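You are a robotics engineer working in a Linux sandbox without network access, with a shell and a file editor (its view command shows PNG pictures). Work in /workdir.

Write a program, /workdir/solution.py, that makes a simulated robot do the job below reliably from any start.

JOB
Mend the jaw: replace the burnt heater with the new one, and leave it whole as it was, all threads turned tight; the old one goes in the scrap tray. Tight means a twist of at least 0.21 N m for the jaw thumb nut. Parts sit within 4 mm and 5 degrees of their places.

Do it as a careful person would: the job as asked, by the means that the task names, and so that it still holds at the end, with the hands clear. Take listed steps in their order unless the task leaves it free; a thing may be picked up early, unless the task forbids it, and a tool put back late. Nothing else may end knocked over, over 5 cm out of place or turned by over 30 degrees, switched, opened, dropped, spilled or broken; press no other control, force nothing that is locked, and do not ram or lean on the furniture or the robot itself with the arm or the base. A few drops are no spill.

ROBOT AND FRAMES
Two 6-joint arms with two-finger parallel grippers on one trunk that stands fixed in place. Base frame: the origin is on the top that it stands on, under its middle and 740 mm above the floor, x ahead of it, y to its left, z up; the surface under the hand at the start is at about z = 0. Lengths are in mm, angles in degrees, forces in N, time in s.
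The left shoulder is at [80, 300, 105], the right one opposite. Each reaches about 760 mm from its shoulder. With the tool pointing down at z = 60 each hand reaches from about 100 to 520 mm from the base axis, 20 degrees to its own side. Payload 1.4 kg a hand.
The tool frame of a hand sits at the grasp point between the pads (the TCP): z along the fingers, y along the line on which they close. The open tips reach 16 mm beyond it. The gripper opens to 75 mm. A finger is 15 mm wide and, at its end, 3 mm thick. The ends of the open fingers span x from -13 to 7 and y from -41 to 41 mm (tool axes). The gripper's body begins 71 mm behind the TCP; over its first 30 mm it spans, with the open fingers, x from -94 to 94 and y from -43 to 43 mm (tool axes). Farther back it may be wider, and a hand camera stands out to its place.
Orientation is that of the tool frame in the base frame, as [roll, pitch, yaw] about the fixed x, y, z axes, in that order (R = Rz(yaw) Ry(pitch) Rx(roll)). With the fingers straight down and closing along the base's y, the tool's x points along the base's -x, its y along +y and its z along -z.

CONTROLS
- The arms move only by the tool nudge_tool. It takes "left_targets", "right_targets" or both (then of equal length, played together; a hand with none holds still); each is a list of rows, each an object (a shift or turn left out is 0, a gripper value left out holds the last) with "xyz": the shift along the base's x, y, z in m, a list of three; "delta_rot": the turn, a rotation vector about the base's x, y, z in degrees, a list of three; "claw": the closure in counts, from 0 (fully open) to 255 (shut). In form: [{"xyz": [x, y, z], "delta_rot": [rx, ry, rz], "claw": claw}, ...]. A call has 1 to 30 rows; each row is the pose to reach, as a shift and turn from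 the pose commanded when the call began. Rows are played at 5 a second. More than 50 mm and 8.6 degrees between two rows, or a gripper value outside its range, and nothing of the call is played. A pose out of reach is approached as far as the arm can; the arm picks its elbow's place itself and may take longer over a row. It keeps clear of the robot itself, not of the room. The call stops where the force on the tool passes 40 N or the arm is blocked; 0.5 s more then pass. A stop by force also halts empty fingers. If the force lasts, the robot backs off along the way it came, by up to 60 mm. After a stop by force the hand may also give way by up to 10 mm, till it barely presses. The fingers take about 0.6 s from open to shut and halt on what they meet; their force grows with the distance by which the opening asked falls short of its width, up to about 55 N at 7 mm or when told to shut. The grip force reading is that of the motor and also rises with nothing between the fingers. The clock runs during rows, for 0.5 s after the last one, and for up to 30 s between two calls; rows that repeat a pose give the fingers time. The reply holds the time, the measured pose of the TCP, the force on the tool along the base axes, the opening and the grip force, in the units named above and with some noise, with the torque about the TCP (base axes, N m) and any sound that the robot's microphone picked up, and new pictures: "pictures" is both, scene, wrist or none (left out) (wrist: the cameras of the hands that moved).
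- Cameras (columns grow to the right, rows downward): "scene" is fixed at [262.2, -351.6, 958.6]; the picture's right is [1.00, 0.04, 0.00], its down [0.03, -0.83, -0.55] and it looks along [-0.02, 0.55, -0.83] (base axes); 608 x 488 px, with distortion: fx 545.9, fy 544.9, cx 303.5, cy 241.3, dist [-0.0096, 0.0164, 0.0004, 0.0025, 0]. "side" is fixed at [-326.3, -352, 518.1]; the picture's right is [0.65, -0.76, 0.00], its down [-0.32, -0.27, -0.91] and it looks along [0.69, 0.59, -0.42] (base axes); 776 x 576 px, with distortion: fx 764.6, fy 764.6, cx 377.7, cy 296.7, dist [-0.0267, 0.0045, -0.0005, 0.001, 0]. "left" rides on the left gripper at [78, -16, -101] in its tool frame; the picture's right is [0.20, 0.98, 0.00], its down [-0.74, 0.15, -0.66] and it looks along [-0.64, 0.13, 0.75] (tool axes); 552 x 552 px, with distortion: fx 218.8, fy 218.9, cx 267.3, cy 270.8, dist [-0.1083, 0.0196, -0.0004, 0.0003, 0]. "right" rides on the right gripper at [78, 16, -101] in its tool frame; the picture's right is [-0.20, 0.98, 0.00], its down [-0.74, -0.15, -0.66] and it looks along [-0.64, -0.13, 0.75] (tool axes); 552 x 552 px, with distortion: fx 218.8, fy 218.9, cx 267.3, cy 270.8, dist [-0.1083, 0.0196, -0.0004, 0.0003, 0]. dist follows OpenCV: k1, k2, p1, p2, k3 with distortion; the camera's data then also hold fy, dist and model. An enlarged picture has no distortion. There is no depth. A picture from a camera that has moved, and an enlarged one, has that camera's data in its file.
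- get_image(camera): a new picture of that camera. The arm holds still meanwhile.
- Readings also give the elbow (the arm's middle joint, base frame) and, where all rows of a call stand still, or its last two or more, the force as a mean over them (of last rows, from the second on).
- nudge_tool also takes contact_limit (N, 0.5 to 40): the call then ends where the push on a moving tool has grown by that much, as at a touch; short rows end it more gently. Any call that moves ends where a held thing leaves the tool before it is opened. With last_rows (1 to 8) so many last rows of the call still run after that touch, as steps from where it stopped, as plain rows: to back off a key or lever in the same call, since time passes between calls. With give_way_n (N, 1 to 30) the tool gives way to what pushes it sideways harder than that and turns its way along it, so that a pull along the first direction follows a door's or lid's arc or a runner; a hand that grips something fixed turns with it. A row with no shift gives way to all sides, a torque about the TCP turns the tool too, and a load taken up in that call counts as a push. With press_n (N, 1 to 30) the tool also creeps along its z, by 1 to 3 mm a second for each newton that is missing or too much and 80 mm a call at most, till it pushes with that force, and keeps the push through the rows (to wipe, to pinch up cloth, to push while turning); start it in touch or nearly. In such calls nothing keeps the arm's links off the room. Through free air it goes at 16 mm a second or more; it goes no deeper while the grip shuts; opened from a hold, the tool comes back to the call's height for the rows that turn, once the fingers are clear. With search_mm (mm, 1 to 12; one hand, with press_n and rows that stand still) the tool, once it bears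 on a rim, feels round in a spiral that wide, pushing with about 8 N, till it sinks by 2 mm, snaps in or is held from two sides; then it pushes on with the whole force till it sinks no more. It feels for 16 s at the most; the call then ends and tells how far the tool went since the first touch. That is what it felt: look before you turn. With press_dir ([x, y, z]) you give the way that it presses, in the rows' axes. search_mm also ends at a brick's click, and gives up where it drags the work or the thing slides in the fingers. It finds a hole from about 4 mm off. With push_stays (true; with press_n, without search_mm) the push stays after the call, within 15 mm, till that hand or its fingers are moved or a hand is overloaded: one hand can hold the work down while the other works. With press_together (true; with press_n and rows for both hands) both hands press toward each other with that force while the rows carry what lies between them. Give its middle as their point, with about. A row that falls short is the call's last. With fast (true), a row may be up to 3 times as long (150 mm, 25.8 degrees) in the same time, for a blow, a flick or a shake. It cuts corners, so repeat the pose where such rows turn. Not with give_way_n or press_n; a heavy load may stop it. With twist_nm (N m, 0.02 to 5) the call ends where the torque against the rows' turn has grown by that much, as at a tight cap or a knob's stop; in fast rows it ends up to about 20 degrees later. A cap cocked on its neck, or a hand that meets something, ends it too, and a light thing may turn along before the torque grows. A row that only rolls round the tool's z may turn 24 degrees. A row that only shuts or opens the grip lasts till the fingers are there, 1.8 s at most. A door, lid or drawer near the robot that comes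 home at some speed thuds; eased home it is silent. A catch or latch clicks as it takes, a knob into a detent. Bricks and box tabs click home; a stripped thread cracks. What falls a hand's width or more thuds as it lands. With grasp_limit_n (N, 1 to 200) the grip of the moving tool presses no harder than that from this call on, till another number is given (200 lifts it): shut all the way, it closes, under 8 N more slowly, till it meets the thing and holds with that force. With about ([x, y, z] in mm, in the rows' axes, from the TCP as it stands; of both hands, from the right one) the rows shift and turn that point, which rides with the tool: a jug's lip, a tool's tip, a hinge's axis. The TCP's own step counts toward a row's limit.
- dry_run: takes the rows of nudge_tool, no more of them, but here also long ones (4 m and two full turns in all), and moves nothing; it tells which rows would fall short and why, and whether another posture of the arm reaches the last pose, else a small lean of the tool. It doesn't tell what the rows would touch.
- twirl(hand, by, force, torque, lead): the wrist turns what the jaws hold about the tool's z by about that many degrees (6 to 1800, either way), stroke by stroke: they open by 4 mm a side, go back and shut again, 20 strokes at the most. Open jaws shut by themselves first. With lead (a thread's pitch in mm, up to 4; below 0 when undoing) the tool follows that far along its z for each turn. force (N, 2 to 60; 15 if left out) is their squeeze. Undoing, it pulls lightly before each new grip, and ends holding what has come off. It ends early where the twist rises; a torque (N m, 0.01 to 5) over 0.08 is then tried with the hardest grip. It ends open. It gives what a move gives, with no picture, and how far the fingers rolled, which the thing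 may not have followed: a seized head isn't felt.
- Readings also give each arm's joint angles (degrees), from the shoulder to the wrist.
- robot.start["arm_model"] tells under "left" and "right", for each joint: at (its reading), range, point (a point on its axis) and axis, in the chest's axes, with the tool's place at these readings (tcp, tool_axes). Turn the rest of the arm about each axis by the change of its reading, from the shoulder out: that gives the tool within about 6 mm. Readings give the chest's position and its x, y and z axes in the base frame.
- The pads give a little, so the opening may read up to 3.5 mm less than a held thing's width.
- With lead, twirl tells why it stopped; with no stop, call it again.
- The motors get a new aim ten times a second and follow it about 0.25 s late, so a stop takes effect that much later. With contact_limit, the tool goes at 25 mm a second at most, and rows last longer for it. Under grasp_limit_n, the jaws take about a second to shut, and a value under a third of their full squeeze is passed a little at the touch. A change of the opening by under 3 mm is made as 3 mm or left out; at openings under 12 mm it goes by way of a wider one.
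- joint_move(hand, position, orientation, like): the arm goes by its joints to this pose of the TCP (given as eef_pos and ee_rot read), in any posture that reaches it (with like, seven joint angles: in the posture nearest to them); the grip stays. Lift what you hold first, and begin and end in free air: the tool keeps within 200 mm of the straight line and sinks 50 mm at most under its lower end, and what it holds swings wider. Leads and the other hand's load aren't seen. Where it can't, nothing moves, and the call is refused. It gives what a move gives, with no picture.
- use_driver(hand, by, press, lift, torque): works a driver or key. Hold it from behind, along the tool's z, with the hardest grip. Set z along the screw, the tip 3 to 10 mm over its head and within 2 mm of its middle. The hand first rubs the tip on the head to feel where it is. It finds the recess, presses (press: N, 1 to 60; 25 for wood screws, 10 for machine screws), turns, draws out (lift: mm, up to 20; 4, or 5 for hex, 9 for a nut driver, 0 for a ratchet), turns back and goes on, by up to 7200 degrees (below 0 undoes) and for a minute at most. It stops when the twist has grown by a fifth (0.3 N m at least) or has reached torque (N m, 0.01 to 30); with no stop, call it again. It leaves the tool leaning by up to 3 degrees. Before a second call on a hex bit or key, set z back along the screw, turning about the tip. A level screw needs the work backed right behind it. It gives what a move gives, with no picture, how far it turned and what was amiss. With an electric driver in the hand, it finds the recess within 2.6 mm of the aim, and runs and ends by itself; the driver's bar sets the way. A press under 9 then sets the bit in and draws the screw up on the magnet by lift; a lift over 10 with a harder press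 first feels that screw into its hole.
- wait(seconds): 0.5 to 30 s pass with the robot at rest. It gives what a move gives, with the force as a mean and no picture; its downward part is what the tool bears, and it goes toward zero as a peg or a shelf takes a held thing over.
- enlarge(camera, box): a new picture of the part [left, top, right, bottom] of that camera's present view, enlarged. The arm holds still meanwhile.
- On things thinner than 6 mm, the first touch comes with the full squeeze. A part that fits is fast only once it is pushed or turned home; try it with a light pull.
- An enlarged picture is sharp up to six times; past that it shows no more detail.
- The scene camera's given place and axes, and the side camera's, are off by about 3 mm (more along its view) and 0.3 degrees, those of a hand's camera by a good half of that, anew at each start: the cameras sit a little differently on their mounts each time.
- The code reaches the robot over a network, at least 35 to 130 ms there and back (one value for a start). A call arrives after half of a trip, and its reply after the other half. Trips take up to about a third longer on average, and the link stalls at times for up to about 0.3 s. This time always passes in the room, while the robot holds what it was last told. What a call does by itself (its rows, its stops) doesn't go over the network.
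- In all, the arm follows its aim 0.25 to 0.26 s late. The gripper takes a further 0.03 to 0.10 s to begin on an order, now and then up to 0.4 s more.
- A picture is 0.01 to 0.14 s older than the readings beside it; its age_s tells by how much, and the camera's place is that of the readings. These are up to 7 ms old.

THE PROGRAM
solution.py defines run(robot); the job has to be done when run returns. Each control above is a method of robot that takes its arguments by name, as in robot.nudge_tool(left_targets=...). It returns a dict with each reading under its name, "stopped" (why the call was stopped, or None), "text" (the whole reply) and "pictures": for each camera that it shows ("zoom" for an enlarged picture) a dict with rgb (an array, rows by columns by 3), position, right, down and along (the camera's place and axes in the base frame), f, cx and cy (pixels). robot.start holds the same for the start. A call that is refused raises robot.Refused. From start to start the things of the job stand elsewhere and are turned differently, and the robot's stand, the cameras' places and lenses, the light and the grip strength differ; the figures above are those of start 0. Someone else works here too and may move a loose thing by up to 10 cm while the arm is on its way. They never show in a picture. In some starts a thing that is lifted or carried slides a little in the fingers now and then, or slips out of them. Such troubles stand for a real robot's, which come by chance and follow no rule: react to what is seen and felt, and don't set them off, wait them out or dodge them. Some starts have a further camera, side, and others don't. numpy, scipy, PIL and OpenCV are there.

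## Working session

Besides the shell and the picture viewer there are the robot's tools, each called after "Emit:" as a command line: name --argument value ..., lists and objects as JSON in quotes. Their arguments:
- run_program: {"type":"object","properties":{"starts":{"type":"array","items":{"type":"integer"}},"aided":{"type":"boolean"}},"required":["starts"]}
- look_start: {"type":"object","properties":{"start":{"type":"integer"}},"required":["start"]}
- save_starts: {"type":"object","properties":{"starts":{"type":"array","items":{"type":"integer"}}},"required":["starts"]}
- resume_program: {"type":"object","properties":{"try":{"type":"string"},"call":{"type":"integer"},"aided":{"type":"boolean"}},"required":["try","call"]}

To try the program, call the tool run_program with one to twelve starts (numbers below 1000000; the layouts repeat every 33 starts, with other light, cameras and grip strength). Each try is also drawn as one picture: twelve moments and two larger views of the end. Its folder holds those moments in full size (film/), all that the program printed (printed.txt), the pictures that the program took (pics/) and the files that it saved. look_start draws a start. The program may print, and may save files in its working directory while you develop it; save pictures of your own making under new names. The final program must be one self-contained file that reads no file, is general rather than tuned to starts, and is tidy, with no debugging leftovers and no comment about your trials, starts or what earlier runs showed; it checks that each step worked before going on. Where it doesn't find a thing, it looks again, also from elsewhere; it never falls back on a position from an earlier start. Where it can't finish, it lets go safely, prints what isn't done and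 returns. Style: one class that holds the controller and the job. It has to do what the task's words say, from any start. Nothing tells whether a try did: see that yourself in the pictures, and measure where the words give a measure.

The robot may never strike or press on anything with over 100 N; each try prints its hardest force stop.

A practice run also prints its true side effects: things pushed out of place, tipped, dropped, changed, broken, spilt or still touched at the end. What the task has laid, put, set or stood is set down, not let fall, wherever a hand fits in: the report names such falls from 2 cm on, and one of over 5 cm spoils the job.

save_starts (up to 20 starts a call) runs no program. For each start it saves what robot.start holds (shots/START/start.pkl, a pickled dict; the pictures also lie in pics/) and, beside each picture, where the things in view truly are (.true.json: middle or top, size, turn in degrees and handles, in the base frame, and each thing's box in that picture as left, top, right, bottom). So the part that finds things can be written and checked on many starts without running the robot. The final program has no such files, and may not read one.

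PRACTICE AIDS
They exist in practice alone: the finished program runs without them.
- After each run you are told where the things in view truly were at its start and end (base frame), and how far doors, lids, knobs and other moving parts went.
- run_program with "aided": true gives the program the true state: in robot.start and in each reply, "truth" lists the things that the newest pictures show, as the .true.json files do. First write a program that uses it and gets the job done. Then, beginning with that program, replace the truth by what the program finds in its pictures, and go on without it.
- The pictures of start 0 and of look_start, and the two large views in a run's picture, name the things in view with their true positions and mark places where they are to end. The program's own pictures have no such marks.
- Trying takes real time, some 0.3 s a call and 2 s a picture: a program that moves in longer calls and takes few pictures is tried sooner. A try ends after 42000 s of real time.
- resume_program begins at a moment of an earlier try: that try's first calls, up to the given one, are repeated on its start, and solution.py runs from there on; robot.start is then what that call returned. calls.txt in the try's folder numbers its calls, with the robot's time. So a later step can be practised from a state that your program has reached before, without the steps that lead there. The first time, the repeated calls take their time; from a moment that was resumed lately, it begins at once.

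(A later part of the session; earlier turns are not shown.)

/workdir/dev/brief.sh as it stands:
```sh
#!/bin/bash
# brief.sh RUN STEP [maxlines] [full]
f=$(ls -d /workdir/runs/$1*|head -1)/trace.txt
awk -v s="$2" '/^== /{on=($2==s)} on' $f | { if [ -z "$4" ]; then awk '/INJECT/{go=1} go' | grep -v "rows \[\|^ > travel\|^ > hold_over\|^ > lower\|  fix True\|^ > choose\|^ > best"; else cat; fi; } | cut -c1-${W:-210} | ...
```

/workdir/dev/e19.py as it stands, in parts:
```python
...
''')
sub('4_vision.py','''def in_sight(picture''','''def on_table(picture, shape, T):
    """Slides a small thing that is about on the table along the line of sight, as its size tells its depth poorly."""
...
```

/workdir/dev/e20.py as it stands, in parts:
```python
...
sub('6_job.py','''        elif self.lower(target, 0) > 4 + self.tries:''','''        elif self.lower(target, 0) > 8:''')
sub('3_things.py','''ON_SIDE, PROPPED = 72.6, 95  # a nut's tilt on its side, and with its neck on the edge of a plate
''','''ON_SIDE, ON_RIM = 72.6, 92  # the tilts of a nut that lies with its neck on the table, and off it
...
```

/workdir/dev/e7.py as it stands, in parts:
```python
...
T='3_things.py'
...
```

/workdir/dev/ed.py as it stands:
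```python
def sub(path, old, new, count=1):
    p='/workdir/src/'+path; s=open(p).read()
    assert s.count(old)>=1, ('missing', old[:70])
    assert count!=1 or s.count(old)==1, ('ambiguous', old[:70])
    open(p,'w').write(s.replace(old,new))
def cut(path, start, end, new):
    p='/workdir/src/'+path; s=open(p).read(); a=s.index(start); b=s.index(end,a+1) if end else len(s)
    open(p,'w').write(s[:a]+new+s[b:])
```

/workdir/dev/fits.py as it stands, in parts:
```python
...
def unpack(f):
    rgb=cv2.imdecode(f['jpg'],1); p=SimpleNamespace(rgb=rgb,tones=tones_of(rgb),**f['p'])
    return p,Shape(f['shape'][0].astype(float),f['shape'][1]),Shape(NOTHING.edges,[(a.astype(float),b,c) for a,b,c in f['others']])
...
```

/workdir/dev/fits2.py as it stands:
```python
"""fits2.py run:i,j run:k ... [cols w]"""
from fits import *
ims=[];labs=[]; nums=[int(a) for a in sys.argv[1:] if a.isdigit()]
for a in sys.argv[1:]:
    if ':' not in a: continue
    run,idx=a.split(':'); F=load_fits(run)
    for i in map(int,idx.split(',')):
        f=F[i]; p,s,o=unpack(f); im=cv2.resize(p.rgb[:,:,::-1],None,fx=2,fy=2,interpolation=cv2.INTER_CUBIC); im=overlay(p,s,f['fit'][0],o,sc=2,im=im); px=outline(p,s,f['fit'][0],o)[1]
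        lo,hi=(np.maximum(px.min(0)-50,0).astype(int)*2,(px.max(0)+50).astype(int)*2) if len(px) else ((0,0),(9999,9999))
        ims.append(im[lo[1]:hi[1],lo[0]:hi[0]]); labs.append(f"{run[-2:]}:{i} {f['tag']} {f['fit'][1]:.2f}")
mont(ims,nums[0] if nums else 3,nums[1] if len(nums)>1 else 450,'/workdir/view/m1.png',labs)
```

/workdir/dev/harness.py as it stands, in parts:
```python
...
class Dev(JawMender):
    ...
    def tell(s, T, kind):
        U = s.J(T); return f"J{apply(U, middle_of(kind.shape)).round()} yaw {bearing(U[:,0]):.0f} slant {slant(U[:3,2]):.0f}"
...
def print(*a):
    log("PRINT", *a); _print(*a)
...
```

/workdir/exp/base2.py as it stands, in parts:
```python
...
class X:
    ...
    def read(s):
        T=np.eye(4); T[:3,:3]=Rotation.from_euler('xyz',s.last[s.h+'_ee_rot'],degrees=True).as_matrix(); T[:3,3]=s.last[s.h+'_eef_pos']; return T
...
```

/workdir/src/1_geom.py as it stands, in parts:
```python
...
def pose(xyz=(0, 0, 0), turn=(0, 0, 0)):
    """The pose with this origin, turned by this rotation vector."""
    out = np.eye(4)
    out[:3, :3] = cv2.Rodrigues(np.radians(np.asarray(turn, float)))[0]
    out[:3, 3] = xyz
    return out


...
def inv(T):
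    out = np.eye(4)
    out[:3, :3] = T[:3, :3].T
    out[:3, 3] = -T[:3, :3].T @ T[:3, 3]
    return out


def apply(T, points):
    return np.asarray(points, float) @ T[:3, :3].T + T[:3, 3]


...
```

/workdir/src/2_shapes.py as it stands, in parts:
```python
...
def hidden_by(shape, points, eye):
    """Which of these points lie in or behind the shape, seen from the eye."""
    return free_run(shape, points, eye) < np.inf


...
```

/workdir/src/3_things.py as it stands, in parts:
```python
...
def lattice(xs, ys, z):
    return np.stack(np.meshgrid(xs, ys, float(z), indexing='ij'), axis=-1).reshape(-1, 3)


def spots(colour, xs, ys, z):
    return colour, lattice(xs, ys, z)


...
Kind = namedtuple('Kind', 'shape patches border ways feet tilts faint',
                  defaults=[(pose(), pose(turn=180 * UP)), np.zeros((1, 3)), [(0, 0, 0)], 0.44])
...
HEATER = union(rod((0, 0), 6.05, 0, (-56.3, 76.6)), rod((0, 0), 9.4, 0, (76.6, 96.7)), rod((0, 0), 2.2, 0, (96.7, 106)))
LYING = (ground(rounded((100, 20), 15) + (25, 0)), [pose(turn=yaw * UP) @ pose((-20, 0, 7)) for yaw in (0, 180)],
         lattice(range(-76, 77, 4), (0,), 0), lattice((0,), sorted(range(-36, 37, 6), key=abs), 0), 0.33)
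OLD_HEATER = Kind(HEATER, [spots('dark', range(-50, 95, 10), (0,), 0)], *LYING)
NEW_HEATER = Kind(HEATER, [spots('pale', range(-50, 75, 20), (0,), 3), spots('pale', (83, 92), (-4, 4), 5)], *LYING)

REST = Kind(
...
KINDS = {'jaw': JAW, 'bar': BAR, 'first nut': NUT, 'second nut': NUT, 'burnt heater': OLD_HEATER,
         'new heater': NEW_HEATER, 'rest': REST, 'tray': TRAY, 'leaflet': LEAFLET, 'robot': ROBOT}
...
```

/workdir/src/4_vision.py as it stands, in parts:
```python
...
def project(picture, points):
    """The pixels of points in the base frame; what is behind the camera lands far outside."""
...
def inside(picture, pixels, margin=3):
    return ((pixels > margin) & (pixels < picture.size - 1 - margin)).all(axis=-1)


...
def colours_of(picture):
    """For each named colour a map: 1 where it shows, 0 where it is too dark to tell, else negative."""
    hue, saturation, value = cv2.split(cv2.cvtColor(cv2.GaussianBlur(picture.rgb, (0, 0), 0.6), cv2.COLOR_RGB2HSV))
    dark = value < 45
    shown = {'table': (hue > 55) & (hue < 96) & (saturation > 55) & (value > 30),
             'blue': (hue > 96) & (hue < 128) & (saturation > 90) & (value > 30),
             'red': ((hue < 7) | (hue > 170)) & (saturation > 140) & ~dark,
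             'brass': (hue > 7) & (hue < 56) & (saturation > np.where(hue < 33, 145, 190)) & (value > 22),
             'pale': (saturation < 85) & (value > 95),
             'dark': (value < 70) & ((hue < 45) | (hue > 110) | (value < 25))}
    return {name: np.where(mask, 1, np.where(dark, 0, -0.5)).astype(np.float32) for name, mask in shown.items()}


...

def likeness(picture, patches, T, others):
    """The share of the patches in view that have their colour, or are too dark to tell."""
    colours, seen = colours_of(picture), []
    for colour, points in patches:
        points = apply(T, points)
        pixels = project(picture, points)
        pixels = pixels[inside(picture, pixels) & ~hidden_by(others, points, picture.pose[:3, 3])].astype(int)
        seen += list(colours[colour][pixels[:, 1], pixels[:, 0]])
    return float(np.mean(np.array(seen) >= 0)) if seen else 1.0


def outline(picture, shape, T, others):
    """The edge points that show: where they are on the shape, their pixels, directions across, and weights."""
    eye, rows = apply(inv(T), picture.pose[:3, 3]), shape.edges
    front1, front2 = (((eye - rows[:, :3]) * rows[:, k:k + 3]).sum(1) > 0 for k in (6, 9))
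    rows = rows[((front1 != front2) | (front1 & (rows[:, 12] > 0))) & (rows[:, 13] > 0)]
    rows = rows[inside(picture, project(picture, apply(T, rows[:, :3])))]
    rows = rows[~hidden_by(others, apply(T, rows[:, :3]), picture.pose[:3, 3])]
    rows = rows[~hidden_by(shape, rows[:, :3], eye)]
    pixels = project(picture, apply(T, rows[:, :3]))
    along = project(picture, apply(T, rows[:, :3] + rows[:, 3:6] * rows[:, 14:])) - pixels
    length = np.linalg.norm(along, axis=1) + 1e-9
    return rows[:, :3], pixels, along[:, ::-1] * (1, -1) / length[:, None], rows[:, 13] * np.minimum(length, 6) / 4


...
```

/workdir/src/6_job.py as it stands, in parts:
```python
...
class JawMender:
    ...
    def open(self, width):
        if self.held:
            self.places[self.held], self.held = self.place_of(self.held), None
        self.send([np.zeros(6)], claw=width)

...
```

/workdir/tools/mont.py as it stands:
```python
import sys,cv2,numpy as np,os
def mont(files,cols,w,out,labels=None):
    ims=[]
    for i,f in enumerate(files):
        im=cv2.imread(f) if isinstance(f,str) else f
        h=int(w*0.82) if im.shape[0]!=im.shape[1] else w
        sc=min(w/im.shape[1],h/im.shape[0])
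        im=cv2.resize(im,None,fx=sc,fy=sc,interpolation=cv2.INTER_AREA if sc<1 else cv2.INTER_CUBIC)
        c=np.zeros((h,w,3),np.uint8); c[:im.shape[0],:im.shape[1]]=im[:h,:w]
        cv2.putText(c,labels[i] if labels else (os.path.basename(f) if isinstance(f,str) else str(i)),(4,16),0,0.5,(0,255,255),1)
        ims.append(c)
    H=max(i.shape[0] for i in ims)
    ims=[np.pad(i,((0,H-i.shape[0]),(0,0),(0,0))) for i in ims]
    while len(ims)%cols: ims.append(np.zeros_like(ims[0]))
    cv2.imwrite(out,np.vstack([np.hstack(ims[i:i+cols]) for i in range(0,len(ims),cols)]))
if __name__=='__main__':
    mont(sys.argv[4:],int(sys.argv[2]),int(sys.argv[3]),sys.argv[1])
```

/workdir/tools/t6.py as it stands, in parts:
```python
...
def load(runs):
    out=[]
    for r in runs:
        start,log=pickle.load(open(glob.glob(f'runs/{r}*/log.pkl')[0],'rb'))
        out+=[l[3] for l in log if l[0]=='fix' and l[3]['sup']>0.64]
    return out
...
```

```bash
cd /workdir/dev && cat fits.py lib.py | head -80; cat t_heater.py | head -40
```

```text
"""fits.py RUN idx,idx,... [cols w]: overlays of logged fits"""
from lib import *
def load_fits(run): return pickle.load(open(glob.glob(f'/workdir/runs/{run}*/fits.pkl')[0],'rb'))
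def unpack(f):
    rgb=cv2.imdecode(f['jpg'],1); p=SimpleNamespace(rgb=rgb,tones=tones_of(rgb),**f['p'])
    return p,Shape(f['shape'][0].astype(float),f['shape'][1]),Shape(NOTHING.edges,[(a.astype(float),b,c) for a,b,c in f['others']])
if __name__=='__main__':
    F=load_fits(sys.argv[1]); ims=[];labs=[]
    for i in map(int,sys.argv[2].split(',')):
        f=F[i]; p,s,o=unpack(f); im=overlay(p,s,f['fit'][0],o,sc=2); px=outline(p,s,f['fit'][0],o)[1]; lo,hi=(np.maximum(px.min(0)-60,0).astype(int)*2,(px.max(0)+60).astype(int)*2) if len(px) else ((0,0),(9999,9999)); im=im[lo[1]:hi[1],lo[0]:hi[0]]; ims.append(im); labs.append(f"{i} {f['tag']} {f['fit'][1]:.2f}")
    mont(ims,int(sys.argv[3]) if len(sys.argv)>3 else 3,int(sys.argv[4]) if len(sys.argv)>4 else 450,'/workdir/view/m1.png',labs)
import sys,pickle,json,glob,os,time
sys.path.insert(0,'/workdir/tools')
from mont import mont
for f in sorted(glob.glob('/workdir/src/[1-9]_*.py')): exec(compile(open(f).read(),f,'exec'))
np.set_printoptions(precision=2,suppress=True,linewidth=200)
def load_pic(png):
    d=json.load(open(png[:-4]+'.json')); d['rgb']=cv2.imread(png)[:,:,::-1].copy(); return picture_of(d,camera_of(d))
def overlay(p,shape,T,others=NOTHING,sc=1,im=None,col=(255,0,255)):
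    if im is None: im=cv2.resize(p.rgb[:,:,::-1],None,fx=sc,fy=sc,interpolation=cv2.INTER_CUBIC)
    for u in outline(p,shape,T,others)[1]: cv2.circle(im,tuple(((u+0.5)*sc-0.5).round().astype(int)),2 if sc==2 else 1 if sc>2 else 0,col,-1)
    return im
def truth(s):
    T={}
    for f in glob.glob(f'/workdir/shots/{s}/pics/*.true.json'):
        for t in json.load(open(f))['things']:
            if 'centre' in t: T[t['name']]=pose((*t['centre'][:2],0),(0,0,t['yaw']))
    return T
STARTS=[s for s in sorted(map(int,os.listdir('/workdir/shots'))) if os.path.exists(f'/workdir/shots/{s}/start.pkl')]
def start_of(s): return pickle.load(open(f'/workdir/shots/{s}/start.pkl','rb'))
class Refused(Exception): pass
import __main__; __main__.Refused=Refused
from fits import *
F=load_fits('013')
print([(i,f['tag']) for i,f in enumerate(F)])
for r,tail in ((6.1,-56),(5.9,-56),(5.9,-55),(5.7,-55),(6.0,-54)):
  H=union(rod((0, 0), r, 0, (tail, 77.4)), rod((0, 0), 9.4, 0, (77.4, 97.5)), rod((0, 0), 2.2, 0, (97.5, 107)))
  print('r',r,'tail',tail)
  for i,f in enumerate(F):
    if 'heater' not in f['tag']: continue
    p,s,o=unpack(f); g=f['guess']
    fit=fit_shape(p,H,g,5,(5,3,4,0.1,3,3),o); print('   ',i,f['tag'],round(fit.support,2),gap(np.eye(4),inv(g)@fit.pose), 'sd',np.sqrt(np.diag(np.linalg.inv(fit.firm))))
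```

```bash
cd /workdir/dev && cat > t_head.py <<'EOF'
from fits import *
import collections
rows=collections.defaultdict(list)
head=lattice(range(79,96,4),(-5,0,5),0)
for d in sorted(glob.glob('/workdir/runs/03[78]_*')+glob.glob('/workdir/runs/040_*')):
    if not os.path.exists(d+'/fits.pkl'): continue
    for i,f in enumerate(pickle.load(open(d+'/fits.pkl','rb'))):
        if 'heater' not in f['tag'] or f['fit'][1]<0.6: continue
        p,s,o=unpack(f); T=f['fit'][0]
        # the shape is placed by a way: recover it from the edges
        A=np.c_[HEATER.edges[:,:3],np.ones(len(HEATER.edges))]
        if len(A)!=len(s.edges): continue
        W=np.eye(4); W[:3]=np.linalg.lstsq(A,s.edges[:,:3],rcond=None)[0].T; T=T@W
        pts=apply(T,head); px=project(p,pts); ok=inside(p,px)&~hidden_by(o,pts,p.pose[:3,3])
        if ok.sum()<4: continue
        hsv=cv2.cvtColor(cv2.GaussianBlur(p.rgb,(0,0),0.6),cv2.COLOR_RGB2HSV); q=px[ok].astype(int); v=hsv[q[:,1],q[:,0]]
        c=colours_of(p)
        rows[f['tag']].append((d[-10:],i,np.median(v,0),{k:np.mean(m[q[:,1],q[:,0]]>0) for k,m in c.items()}))
for k,r in rows.items():
    M=np.array([x[2] for x in r]); print(k,len(r)); print(np.percentile(M,[0,2,10,50,90,98,100],axis=0))
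    for c in r[0][3]: print('  ',c,np.percentile([x[3][c] for x in r],[0,2,10,50,90,98,100]))
EOF
python3 t_head.py
```

```text
burnt heater 50
[[  8.    61.    18.  ]
 [  8.    63.94  19.96]
 [  9.    67.    35.9 ]
 [ 11.5   93.    63.  ]
 [ 16.   116.2   90.2 ]
 [ 17.   128.02 104.06]
 [ 17.   129.   107.  ]]
   table [0. 0. 0. 0. 0. 0. 0.]
   blue [0. 0. 0. 0. 0. 0. 0.]
   red [0.   0.   0.   0.   0.   0.   0.07]
   brass [0.   0.   0.   0.   0.01 0.33 0.33]
   pale [0.   0.   0.   0.   0.02 0.33 0.33]
   dark [0.   0.   0.   0.67 1.   1.   1.  ]
new heater 130
[[  0.     0.    97.  ]
 [  0.     0.   115.64]
 [ 16.     9.45 138.  ]
 [ 23.    30.   203.5 ]
 [ 32.    65.   254.  ]
 [ 69.68  73.42 255.  ]
 [100.    79.5  255.  ]]
   table [0. 0. 0. 0. 0. 0. 0.]
   blue [0. 0. 0. 0. 0. 0. 0.]
   red [0. 0. 0. 0. 0. 0. 0.]
   brass [0. 0. 0. 0. 0. 0. 0.]
   pale [0.53 0.6  0.7  0.93 1.   1.   1.  ]
   dark [0.   0.   0.   0.   0.07 0.2  0.27]
```

```bash
cd /workdir/dev && cat > t_trayfirm.py <<'EOF'
from fits import *
for d in sorted(glob.glob('/workdir/runs/03[78]_*')+glob.glob('/workdir/runs/041_*')):
    if not os.path.exists(d+'/fits.pkl'): continue
    out=[]
    for i,f in enumerate(pickle.load(open(d+'/fits.pkl','rb'))):
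        if f['tag']!='tray': continue
        out.append(f"{i}:sl{f['slack']} s{f['fit'][1]:.2f} sd{np.sqrt(np.linalg.inv(f['fit'][3])[0,0]):.2f} dx{(inv(f['guess'])@f['fit'][0])[0,3]:.0f}")
    print(d[-11:],' | '.join(out))
EOF
python3 t_trayfirm.py
```

```text
037_start57 100:sl25 s0.82 sd0.42 dx-2 | 103:sl8 s0.86 sd0.66 dx1
037_start65 95:sl25 s0.92 sd0.54 dx-14 | 98:sl8 s0.92 sd1.48 dx1
037_start66 106:sl25 s0.91 sd1.32 dx4 | 109:sl8 s0.92 sd1.43 dx1
037_start67 98:sl25 s0.90 sd0.47 dx-0 | 102:sl8 s0.94 sd0.45 dx-0
037_start68 143:sl25 s0.92 sd0.83 dx-3 | 146:sl8 s0.94 sd0.69 dx0
037_start69 112:sl25 s0.87 sd0.84 dx3 | 115:sl8 s0.94 sd0.72 dx1
037_start70 131:sl25 s0.51 sd2.84 dx-1 | 168:sl8 s0.62 sd1.88 dx-1
037_start71 92:sl25 s0.85 sd0.06 dx4 | 95:sl8 s0.85 sd0.06 dx0
037_start72 84:sl25 s0.43 sd1.65 dx21
037_start73 88:sl25 s0.79 sd0.52 dx0 | 91:sl8 s0.83 sd0.59 dx-3
037_start74 93:sl25 s0.87 sd1.34 dx-1 | 96:sl8 s0.88 sd1.31 dx1
037_start75 117:sl25 s0.76 sd0.07 dx9 | 120:sl8 s0.73 sd0.06 dx-0
038_start76 108:sl25 s0.80 sd0.37 dx3 | 111:sl8 s0.84 sd0.67 dx0
038_start77 113:sl25 s0.88 sd0.64 dx2 | 116:sl8 s0.88 sd0.66 dx1
038_start78 94:sl25 s0.87 sd0.08 dx1 | 97:sl8 s0.85 sd0.04 dx-1
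038_start79 112:sl25 s0.96 sd1.82 dx2 | 115:sl8 s0.96 sd2.17 dx-0
038_start80 77:sl25 s0.82 sd0.82 dx-0 | 80:sl8 s0.91 sd0.65 dx1
038_start81 85:sl25 s0.81 sd0.38 dx1 | 88:sl8 s0.89 sd0.66 dx-0
038_start83 99:sl25 s0.80 sd0.60 dx-0 | 102:sl8 s0.87 sd0.69 dx4
038_start84 98:sl25 s0.79 sd1.03 dx7 | 101:sl8 s0.87 sd1.00 dx-4
038_start85 79:sl25 s0.67 sd0.30 dx-2 | 82:sl8 s0.78 sd0.42 dx1
038_start86 99:sl25 s0.89 sd0.84 dx-7 | 102:sl8 s0.92 sd0.70 dx0
038_start87 141:sl25 s0.84 sd0.28 dx-1 | 144:sl8 s0.90 sd0.52 dx1
038_start88 101:sl25 s0.92 sd1.35 dx-0 | 104:sl8 s0.92 sd1.27 dx-1
/041_start1 88:sl25 s0.88 sd0.60 dx3 | 91:sl8 s0.95 sd0.67 dx1
/041_start2 84:sl25 s0.92 sd0.69 dx-5 | 88:sl8 s0.90 sd0.83 dx0
/041_start3 
/041_start4 111:sl25 s0.68 sd0.08 dx-5 | 119:sl25 s0.62 sd2.85 dx3 | 130:sl25 s0.80 sd0.96 dx16 | 133:sl8 s0.86 sd0.79 dx1
/041_start5 89:sl25 s0.84 sd0.07 dx-3 | 92:sl8 s0.82 sd0.05 dx-0
/041_start6 124:sl25 s0.65 sd0.06 dx-0 | 127:sl8 s0.55 sd0.04 dx3
/041_start7 112:sl25 s0.87 sd0.05 dx3 | 116:sl8 s0.76 sd0.04 dx-0
041_start70 141:sl25 s0.62 sd0.15 dx11 | 150:sl25 s0.52 sd1.72 dx1 | 163:sl25 s0.09 sd0.20 dx25 | 192:sl25 s0.53 sd0.77 dx2 | 199:sl25 s0.52 sd0.52 dx-0 | 228:sl25 s0.60 sd1.50 dx3 | 235:sl25 s0.49 sd2.15 dx-13 | 264:sl25 s0.59 sd0.60 dx1 | 267:sl8 s0.55 sd0.48 dx0
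```

```bash
cd /workdir && W=200 dev/brief.sh 041_start70 4 900 | grep -v "scan\|cand False\|way z\|> find\|> seek\|> recover\|rank\|fix False\|picture" | sed 's/TRUTH.*nt heater/TRUTH/' | head -100
```

```text
INJECT burnt heater 46 of 55
PRINT the burnt heater slipped from the fingers
    TRUTH [-230.   -2.   29.] y35 t76; c
     cand True fit 120 sup 0.47 len 227 like 0.93 shows 0.93 J[-226.    9.   12.] yaw 8 slant 2
     cand True fit 120 sup 0.45 len 219 like 0.93 shows 0.69 J[-225.   11.    8.] yaw 7 slant 0
    TRUTH [-230.   -2.   29.] y35 t76; c
     cand True fit 129 sup 0.52 len 204 like 0.92 shows 0.85 J[-211.    5.   10.] yaw 9 slant 0
     cand True fit 129 sup 0.53 len 194 like 0.92 shows 0.62 J[-209.    7.    7.] yaw 9 slant 0
    TRUTH [-230.   -2.   29.] y35 t76; c
    TRUTH [-230.   -2.   29.] y35 t76; c
     cand True fit 138 sup 0.51 len 233 like 1.00 shows 0.94 J[-236.   -3.   11.] yaw 3 slant 0
 < found J[-236.   -3.   11.] yaw 3 slant 0
 > fetch burnt heater
 > pick burnt heater
 < grasp [  -1.   -0.    9. -180.    0.    0.] lean 0.0 1.1s
  measure burnt heater True [fit 139 sup 0.39 len 256 d [ 1.02 -2.28 -0.   -0.   -0.   -0.02]] like 1.00 shows 0.93 J [-261.77   -5.65   10.8    -0.22   -0.26    2.67] 
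  measure burnt heater True [fit 140 sup 0.36 len 236 d [-1.35  1.52  0.    0.    0.    0.27]] like 1.00 shows 0.89 J [-263.8    -5.54   10.8    -0.22   -0.25    2.94] 
 < short 14.74
 < goal J[-269.   -9.   14.] yaw 2 slant 0
  measure tray True [fit 141 sup 0.62 len 236 d [-13.57   2.26  -5.82   0.15   0.19  -0.21]] like 1.00 shows 0.71 J [-283.72  -17.26   -5.82   -0.37   -0.03 -177.82] 
 < goal J[-281.  -17.    9.] yaw 2 slant 0
 > set_down 39
  measure burnt heater False [fit 142 sup 0.10 len 244 d [-0.18  0.35  0.02  0.03  0.03 -0.03]] like 0.87 shows 0.89 J [-308.15  -17.58   47.52   -0.06    0.41    2.15] in hand [2.35 0.   8.74]
  measure burnt heater False [fit 143 sup 0.10 len 235 d [-0.26  0.28  0.02  0.02  0.02 -0.  ]] like 0.87 shows 0.89 J [-308.22  -17.51   47.62   -0.06    0.41    2.15] in hand [2.35 0.   8.74]
 < short 17.96
PRINT the burnt heater did not go down
  measure burnt heater False [fit 144 sup 0.15 len 252 d [ 0.44 -0.24 -0.   -0.   -0.   -0.02]] like 1.00 shows 0.89 J [-310.04  -16.92   76.99    0.15    0.32    2.24] in hand [2.35 0.   8.74]
 > park burnt heater
 < goal J[ -52. -165.    7.] yaw -0 slant 0
 > set_down 20
  measure burnt heater False [fit 145 sup 0.30 len 264 d [ 1.28  0.4  -0.04 -0.08 -0.08  0.42]] like 1.00 shows 0.90 J [ -80.87 -165.97   26.64    0.72    0.08   -0.39] in hand [2.35 0.   8.74]
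  measure burnt heater False [fit 146 sup 0.14 len 252 d [ 0.47 -0.3   0.    0.    0.   -0.01]] like 1.00 shows 0.89 J [ -80.87 -165.97   26.64    0.72    0.08   -0.39] in hand [2.35 0.   8.74]
 < short -1.69
 > let_go
  measure burnt heater True [fit 147 sup 0.52 len 288 d [ 2.75 -2.66 -0.04 -0.06 -0.06 -0.13]] like 1.00 shows 1.00 J [ -75.06 -165.49    5.27    0.03   -0.15   -0.56] 
 > fetch burnt heater
 > pick burnt heater
 < grasp [  -1.   -0.    9. -180.    0.    0.] lean 0.0 1.6s
  measure burnt heater True [fit 148 sup 0.55 len 270 d [ 1.04 -0.46 -0.04 -0.06 -0.06 -0.35]] like 1.00 shows 1.00 J [ -74.   -165.08    5.23    0.03   -0.23   -0.92] 
  measure burnt heater True [fit 149 sup 0.52 len 268 d [-1.59  0.57 -0.05 -0.07 -0.07  0.33]] like 1.00 shows 1.00 J [ -75.53 -165.81    5.18    0.03   -0.32   -0.58] 
 < short 1.88
 < goal J[-281.  -17.    9.] yaw 2 slant 0
  measure tray True [fit 150 sup 0.52 len 220 d [ 3.74  5.62  1.06  0.05  0.03 -6.5 ]] like 1.00 shows 0.68 J [-285.07  -10.64   -4.76    0.46   -0.01  175.69] 
 < goal J[-282.  -11.   10.] yaw -4 slant 0
 > set_down 39
  measure burnt heater True [fit 151 sup 0.65 len 238 d [-0.01 -0.11 -0.15 -0.24 -0.21  0.28]] like 1.00 shows 0.89 J [-310.48   -9.65   47.13   -0.31   -0.11   -4.09] in hand [0.49 0.01 8.58]
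 < short 18.48
PRINT the burnt heater did not go down
  measure burnt heater True [fit 152 sup 0.71 len 241 d [ 0.59 -1.03  0.03  0.07  0.07 -0.18]] like 1.00 shows 0.89 J [-309.8    -8.56   75.74    0.66    0.5    -4.51] in hand [1.51 0.1  8.65]
 > park burnt heater
 < goal J[ -52. -165.    7.] yaw -0 slant 0
 > set_down 20
  measure burnt heater True [fit 153 sup 0.44 len 244 d [ 0.7  -0.32 -0.1  -0.14 -0.14  0.17]] like 1.00 shows 0.89 J [ -79.25 -164.44   25.07    0.28    0.09   -0.04] in hand [ 2.23 -0.18  8.74]
 < short -0.67
 > let_go
  measure burnt heater True [fit 154 sup 0.47 len 259 d [ 3.32  6.47 -0.06 -0.09 -0.09  1.22]] like 1.00 shows 1.00 J [ -80.71 -159.41    6.28   -0.05   -0.37    1.16] 
 > fetch burnt heater
 > pick burnt heater
 < grasp [  29.   -0.    9. -180.    0.    0.] lean 0.0 1.4s
  measure burnt heater True [fit 155 sup 0.49 len 271 d [ 2.   -2.53 -0.07 -0.1  -0.1  -0.2 ]] like 1.00 shows 1.00 J [ -77.51 -159.77    6.22   -0.05   -0.5     0.96] 
  measure burnt heater True [fit 156 sup 0.47 len 301 d [-1.19  0.65 -0.09 -0.13 -0.13 -0.02]] like 1.00 shows 1.00 J [ -78.81 -160.16    6.12   -0.05   -0.69    0.94] 
 < short 0.03
 < goal J[-282.  -11.   10.] yaw -4 slant 0
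PRINT the arm was stopped on its way
  measure burnt heater False [fit 157 sup 0.32 len 225 d [ 0.95 -1.08  0.29 -0.07 -0.04  0.06]] like 0.93 shows 0.82 J [-234.43  -48.86   60.06   -3.58  -12.83   -5.45] in hand [-29.53   0.     7.72]
 > park burnt heater
 < goal J[ -82. -165.    7.] yaw -0 slant 0
 > set_down 20
  measure burnt heater True [fit 158 sup 0.57 len 251 d [ 1.26 -2.01  0.1   0.16  0.16 -0.12]] like 1.00 shows 0.81 J [-106.89 -164.63   26.82    0.5     0.39   -0.43] in hand [-27.22   0.36   7.59]
  measure burnt heater True [fit 159 sup 0.58 len 246 d [-0.13  0.12  0.06  0.08  0.09  0.01]] like 1.00 shows 0.82 J [-110.16 -165.87   26.68    0.01    0.28    0.55] in hand [-27.26   0.36   7.54]
 < short 2.73
 > let_go
  measure burnt heater True [fit 160 sup 0.45 len 288 d [-0.1   1.09  0.03  0.04  0.04  0.33]] like 1.00 shows 1.00 J [-110.83 -165.56    9.6    -0.23   -0.29    0.55] 
 > fetch burnt heater
 > pick burnt heater
 < grasp [ 14.   0.   9.   0. 180.   0.] lean 0.0 1.3s
  measure burnt heater True [fit 161 sup 0.47 len 259 d [-0.32 -0.77 -0.03 -0.04 -0.04  0.14]] like 1.00 shows 1.00 J [-110.51 -166.32    9.57   -0.23   -0.35    0.69] 
  measure burnt heater True [fit 162 sup 0.46 len 288 d [ 0.49  0.15 -0.06 -0.08 -0.09 -0.16]] like 1.00 shows 1.00 J [-110.27 -165.88    9.51   -0.23   -0.47    0.52] 
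 < short -3.75
 < goal J[-288.  -10.   10.] yaw 176 slant 0
  measure tray False [fit 163 sup 0.09 len 266 d [-24.81  11.68  -0.1   -0.02  -0.02   4.43]] like 0.93 shows 0.75 J [-285.07  -10.64   -4.76    0.46   -0.01  175.69] 
    TRUTH [-281.   -3.   46.] y87 t88; c
     cand True fit 164 sup 0.63 len 238 like 0.86 shows 0.72 J[-302.  -39.   16.] yaw 165 slant 0
    TRUTH [-281.   -3.   46.] y87 t88; c
     cand True fit 168 sup 0.60 len 364 like 1.00 shows 0.79 J[-303.  -39.   16.] yaw -15 slant 1
     cand True fit 170 sup 0.61 len 336 like 1.00 shows 0.79 J[-303.  -39.   16.] yaw -15 slant 1
    TRUTH [ -0. -72. 154.] y-8 t86; crap
     cand True fit 173 sup 0.81 len 332 like 1.00 shows 0.48 J[-304.  -41.   17.] yaw -15 slant 0
    TRUTH [ -0. -72. 154.] y-8 t86; crap
     cand True fit 177 sup 0.62 len 285 like 0.91 shows 0.78 J[-302.  -41.   15.] yaw 165 slant 2
    TRUTH [ -0. -72. 154.] y-8 t86; crap
    TRUTH [-126.  -77.  148.] y47 t85; c
     cand True fit 186 sup 0.82 len 284 like 1.00 shows 0.76 J[-304.  -41.   17.] yaw -15 slant 1
 < found J[-304.  -41.   17.] yaw -15 slant 1
PRINT the burnt heater cannot be put down in this grasp
  measure burnt heater True [fit 187 sup 0.65 len 199 d [-0.23 -0.37 -0.23  0.42  0.02 -0.43]] like 1.00 shows 0.79 J [-110.02 -102.33  157.4     3.87   -4.73  133.17] in hand [14.94  0.23  8.62]
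 > park burnt heater
 < goal J[-112. -190.    7.] yaw -0 slant 0
 > set_down 20
  measure burnt heater True [fit 188 sup 0.70 len 218 d [-0.18  0.32 -0.03 -0.04 -0.04  0.23]] like 1.00 shows 0.79 J [-140.7  -190.41   25.61   -0.15    0.06    0.16] in hand [15.3   0.33  8.65]
```

```bash
cd /workdir && for s in 70 72; do W=190 dev/brief.sh 037_start$s 4 900 full | grep -v "scan\|cand False\|way z\|rows \[\|fix\|> travel\|> best\|> hold\|> lower" | head -50; grep "found" runs/037_start$s/trace.txt | head -3; echo; done; cd dev; python3 fits2.py 037_start70:131,168 037_start72:84 038_start79:112 4 420
```

```text
== 4 persist scrap burnt heater
 > fetch burnt heater
 > pick burnt heater
 > choose_grasp burnt heater
 < grasp [   0.56   -0.      8.86 -179.32    0.     15.69] lean 10.000000000000012 1.3s
  measure burnt heater True [fit 128 sup 0.46 len 259 d [ 0.14  0.41  0.01  0.01  0.01 -0.09]] like 1.00 shows 1.00 J [-0.2   0.39 49.31  0.    0.02 -0.09] 
  measure burnt heater True [fit 130 sup 0.45 len 265 d [ 0.16 -0.02  0.01  0.01  0.01 -0.06]] like 1.00 shows 1.00 J [-0.07  0.49 49.32  0.    0.03 -0.16] 
 < short 0.46
 < goal J[-270.   -5.   14.] yaw 3 slant 0
  measure tray False [fit 131 sup 0.51 len 211 d [ 3.23  2.71  0.32  0.01  0.01 -1.65]] like 1.00 shows 0.64 J [-273.49   -5.46    0.     -0.     -0.   -177.48] 
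 > find tray 520
   picture scene 417
   picture side 422
   picture right 433
     cand True fit 141 sup 0.71 len 431 like 0.96 shows 0.59 J[-274.   -7.   13.] yaw -178 slant 1
     rank 0.30
     cand True fit 142 sup 0.73 len 381 like 0.96 shows 0.60 J[-271.   -7.   13.] yaw 2 slant 1
     rank 0.30
     cand True fit 144 sup 0.62 len 404 like 0.92 shows 0.54 J[-296.   -7.   12.] yaw -178 slant 1
     rank 0.14
   picture scene 442
   picture side 447
   picture right 457
     cand True fit 154 sup 0.74 len 253 like 0.89 shows 0.65 J[-272.   -8.   15.] yaw 2 slant 1
     rank 0.36
   picture scene 466
   picture side 471
 < found J[-272.   -8.   15.] yaw 2 slant 1
 < goal J[-269.   -8.   14.] yaw 2 slant 0
 > set_down 39
  measure burnt heater True [fit 166 sup 0.74 len 230 d [0.36 0.27 0.01 0.02 0.02 0.01]] like 1.00 shows 0.89 J [-297.1    -9.75   53.7    -0.12    0.11    1.84] in hand [0.48 0.06 9.51]
 < short 10.28
 > let_go
  measure burnt heater True [fit 167 sup 0.66 len 270 d [ 1.03  0.67 -0.05 -0.06 -0.07  0.27]] like 0.87 shows 1.00 J [-295.65   -6.7    24.73   -0.19    0.01    2.12] 
  measure tray True [fit 168 sup 0.62 len 218 d [-2.24 -1.44  8.83  0.08  0.03 -0.38]] like 0.97 shows 0.54 J [-272.45  -10.99    8.83    0.03    0.08    1.54] 
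 < found J[ 9. -2. 49.] yaw 0 slant 0
 < found J[246. -11.  20.] yaw 0 slant 1
 < found J[-273.   -6.   20.] yaw -177 slant 2

== 4 persist scrap burnt heater
 > fetch burnt heater
 > pick burnt heater
 > choose_grasp burnt heater
 < grasp [   2.08   -0.      8.46 -177.27    0.     31.26] lean 20.00000000000001 0.6s
  measure burnt heater True [fit 81 sup 0.45 len 272 d [ 0.31 -0.08 -0.01 -0.02  0.02  0.02]] like 1.00 shows 0.97 J [-0.17  0.28 49.29 -0.   -0.02  0.02] 
  measure burnt heater True [fit 83 sup 0.41 len 294 d [-1.06 -1.51  0.    0.   -0.   -0.13]] like 1.00 shows 0.97 J [ 1.66  0.59 49.29 -0.   -0.01 -0.11] 
 < short -0.44
 < goal J[-269.   -7.   14.] yaw 2 slant 0
  measure tray False [fit 84 sup 0.43 len 182 d [-13.13 -16.4    0.07   0.01   0.01  -1.45]] like 0.89 shows 0.58 J [-271.66   -7.13    0.      0.      0.      2.11] 
 > find tray 520
   picture scene 331
   picture side 336
     cand True fit 89 sup 0.67 len 373 like 1.00 shows 0.71 J[-272.   -7.   15.] yaw 2 slant 1
     rank 0.33
   picture left 347
     cand True fit 94 sup 0.67 len 368 like 0.95 shows 1.00 J[-273.   -7.   13.] yaw 2 slant 1
     rank 0.43
     cand True fit 95 sup 0.66 len 362 like 0.95 shows 1.00 J[-273.   -7.   13.] yaw -178 slant 1
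     rank 0.39
     cand True fit 96 sup 0.66 len 394 like 0.95 shows 1.00 J[-273.   -7.   13.] yaw -178 slant 1
     rank 0.37
     cand True fit 97 sup 0.66 len 390 like 0.95 shows 1.00 J[-273.   -7.   13.] yaw 2 slant 1
     rank 0.34
   picture scene 356
   picture side 357
     cand True fit 98 sup 0.72 len 460 like 1.00 shows 1.00 J[-271.   -7.   15.] yaw -178 slant 1
     rank 0.53
 < found J[-271.   -7.   15.] yaw -178 slant 1
 < goal J[-268.   -7.   14.] yaw 2 slant 0
 > set_down 39
  measure burnt heater True [fit 99 sup 0.56 len 253 d [ 0.04  0.32 -0.13 -0.19  0.18 -0.08]] like 1.00 shows 0.88 J [-295.93   -6.89   53.63   -0.15   -0.31    2.04] in hand [ 1.41 -0.02  7
 < short -9.57
 > let_go
  measure burnt heater False [fit 100 sup 0.23 len 258 d [ 5.78 -2.02  0.01  0.01 -0.01 -1.34]] like 0.07 shows 0.52 J [-296.54   -9.47    4.92   -0.05   -0.21    2.31] 
PRINT the burnt heater is not where it was put
 > recover burnt heater
 > seek burnt heater
 > find burnt heater 320
   picture left 373
     cand True fit 101 sup 0.71 len 264 like 1.00 shows 0.61 J[-265.  -19.    6.] yaw 1 slant 3
     rank 0.52
 < found J[-265.  -19.    6.] yaw 1 slant 3
 < found J[ 9. -2. 49.] yaw -0 slant 0
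 < found J[246. -17.  21.] yaw 0 slant 1
 < found J[-271.   -7.   15.] yaw 2 slant 1
```

View /workdir/view/m1.png

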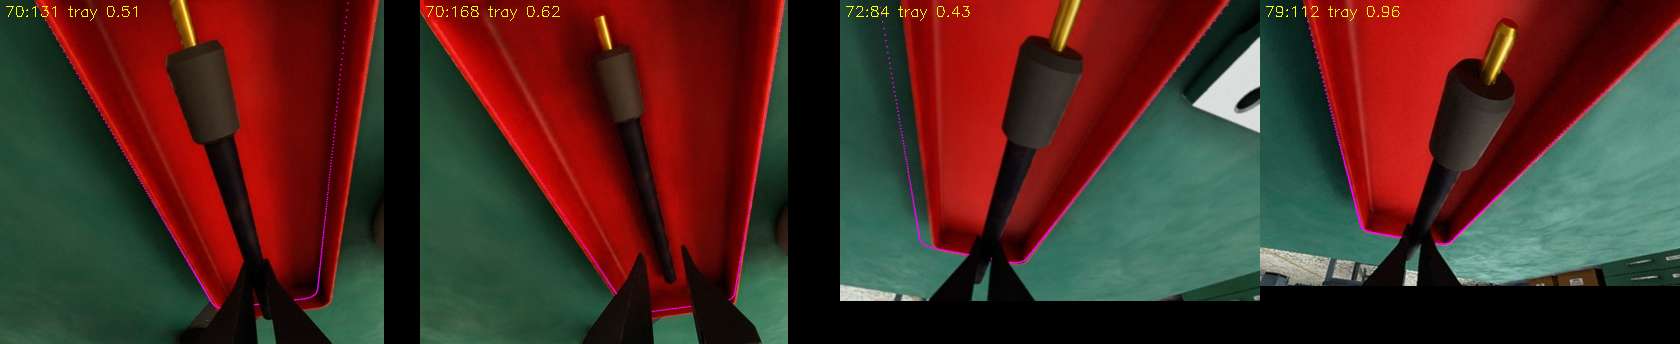

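```bash
cd /workdir/dev && cat > e24.py <<'EOF'
from ed import *
sub('3_things.py','''OLD_HEATER = Kind(HEATER, [spots('dark', range(-50, 95, 10), (0,), 0)], *LYING)
NEW_HEATER = Kind(HEATER, [spots('pale', range(-50, 75, 20), (0,), 3), spots('pale', (83, 92), (-4, 4), 5)], *LYING)
''','''OLD_HEATER = Kind(HEATER, [spots('dark', range(-50, 75, 10), (0,), 0), spots('drab', (83, 92), (-4, 4), 2)], *LYING)
NEW_HEATER = Kind(HEATER, [spots('pale', range(-50, 75, 20), (0,), 3), spots('pale', (83, 92), (-4, 4), 5)], *LYING)
''')
sub('4_vision.py','''             'pale': (saturation < 85) & (value > 95),
''','''             'pale': (saturation < 85) & (value > 95),
             'drab': (hue < 45) & (saturation < 140) & (value > 15) & (value < 135),
''')
cut('4_vision.py','def likeness(','def outline(','''def likeness(picture, patches, T, others):
    """How much of the patches in view, on average, has its colour or is too dark to tell."""
    colours, shares = colours_of(picture), []
    for colour, points in patches:
        points = apply(T, points)
        pixels = project(picture, points)
        pixels = pixels[inside(picture, pixels) & ~hidden_by(others, points, picture.pose[:3, 3])].astype(int)
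        if len(pixels) > 1:
            shares.append(np.mean(colours[colour][pixels[:, 1], pixels[:, 0]] >= 0))
    return float(np.mean(shares or 1))


''')
EOF
cp ../src/4_vision.py /tmp/v_old.py; cp ../src/3_things.py /tmp/t_old.py; python3 e24.py && cat > t_like.py <<'EOF'
from fits import *
import collections
new=likeness; g=dict(globals()); exec(open('/tmp/t_old.py').read(),g); exec(open('/tmp/v_old.py').read(),g)
rows=collections.defaultdict(list)
for d in sorted(glob.glob('/workdir/runs/03[78]_*')+glob.glob('/workdir/runs/04[01]_*')):
    if not os.path.exists(d+'/fits.pkl'): continue
    for i,f in enumerate(pickle.load(open(d+'/fits.pkl','rb'))):
        if f['tag'] not in ('burnt heater','new heater','rest','tray'): continue
        kind=KINDS[f['tag']]
        if f['fit'][1]<kind.faint: continue
        p,s,o=unpack(f); T=f['fit'][0]
        A=np.c_[kind.shape.edges[:,:3],np.ones(len(kind.shape.edges))]
        if len(A)!=len(s.edges): continue
        W=np.eye(4); W[:3]=np.linalg.lstsq(A,s.edges[:,:3],rcond=None)[0].T; T=T@W
        a=g['likeness'](p,g['KINDS'][f['tag']].patches,T,o); b=new(p,kind.patches,T,o)
        rows[f['tag'],d[14:17]<'039'].append((b,a))
        if (a>0.55)!=(b>0.55) or 0.55<b<0.66: print(d[-11:],i,f['tag'],f"sup {f['fit'][1]:.2f} old {a:.2f} new {b:.2f}")
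for k,r in rows.items(): print(k,len(r),np.percentile(np.array(r),[0,2,10,50],axis=0).T)
EOF
python3 t_like.py
```

```text
037_start71 104 new heater sup 0.55 old 0.60 new 0.60
037_start75 136 new heater sup 0.66 old 0.50 new 0.60
040_start70 153 new heater sup 0.45 old 0.56 new 0.54
040_start70 155 new heater sup 0.44 old 0.56 new 0.54
040_start70 157 new heater sup 0.45 old 0.56 new 0.54
040_start75 741 new heater sup 0.37 old 0.64 new 0.50
040_start75 742 new heater sup 0.40 old 0.64 new 0.50
040_start75 1065 new heater sup 0.43 old 0.64 new 0.50
040_start75 1066 new heater sup 0.42 old 0.64 new 0.50
040_start75 1142 new heater sup 0.38 old 0.60 new 0.50
040_start75 1143 new heater sup 0.39 old 0.64 new 0.50
040_start75 1393 new heater sup 0.40 old 0.64 new 0.50
040_start75 1394 new heater sup 0.39 old 0.64 new 0.50
040_start75 1470 new heater sup 0.43 old 0.78 new 0.50
040_start75 2012 new heater sup 0.42 old 0.78 new 0.50
040_start75 2163 new heater sup 0.40 old 0.60 new 0.43
/041_start2 82 burnt heater sup 0.52 old 0.87 new 0.50
/041_start2 83 burnt heater sup 0.50 old 0.87 new 0.50
/041_start2 87 burnt heater sup 0.46 old 0.87 new 0.50
/041_start3 132 burnt heater sup 0.34 old 0.87 new 0.59
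/041_start3 135 burnt heater sup 0.37 old 0.87 new 0.50
/041_start4 108 burnt heater sup 0.55 old 0.87 new 0.50
/041_start4 109 burnt heater sup 0.45 old 0.87 new 0.50
/041_start4 110 burnt heater sup 0.45 old 0.87 new 0.50
/041_start4 112 burnt heater sup 0.35 old 0.87 new 0.50
/041_start4 116 burnt heater sup 0.43 old 0.87 new 0.50
/041_start4 117 burnt heater sup 0.46 old 0.87 new 0.50
/041_start4 118 burnt heater sup 0.44 old 0.87 new 0.50
/041_start4 120 burnt heater sup 0.37 old 0.87 new 0.50
/041_start4 124 burnt heater sup 0.40 old 0.87 new 0.50
('burnt heater', True) 96 [[0.75 0.86 1.   1.  ]
 [0.86 0.87 0.87 1.  ]]
('tray', True) 45 [[0.88 0.88 0.97 1.  ]
 [0.86 0.86 0.96 1.  ]]
('rest', True) 48 [[0.75 0.75 0.83 0.92]
 [0.8  0.8  0.85 0.92]]
('new heater', True) 170 [[0.   0.6  0.86 1.  ]
 [0.   0.54 0.78 1.  ]]
('burnt heater', False) 129 [[0.5  0.5  0.57 1.  ]
 [0.8  0.87 0.87 1.  ]]
('tray', False) 28 [[0.9  0.91 0.96 1.  ]
 [0.89 0.89 0.96 1.  ]]
('rest', False) 14 [[0.83 0.83 0.83 0.92]
 [0.83 0.84 0.86 0.93]]
('new heater', False) 80 [[0.36 0.43 0.5  0.93]
 [0.45 0.55 0.64 0.91]]
```

```bash
cd /workdir/dev && python3 fits2.py 037_start71:104 037_start75:136 040_start70:153 040_start75:741,1470,2163 3 480
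```

```text
(no output)
```

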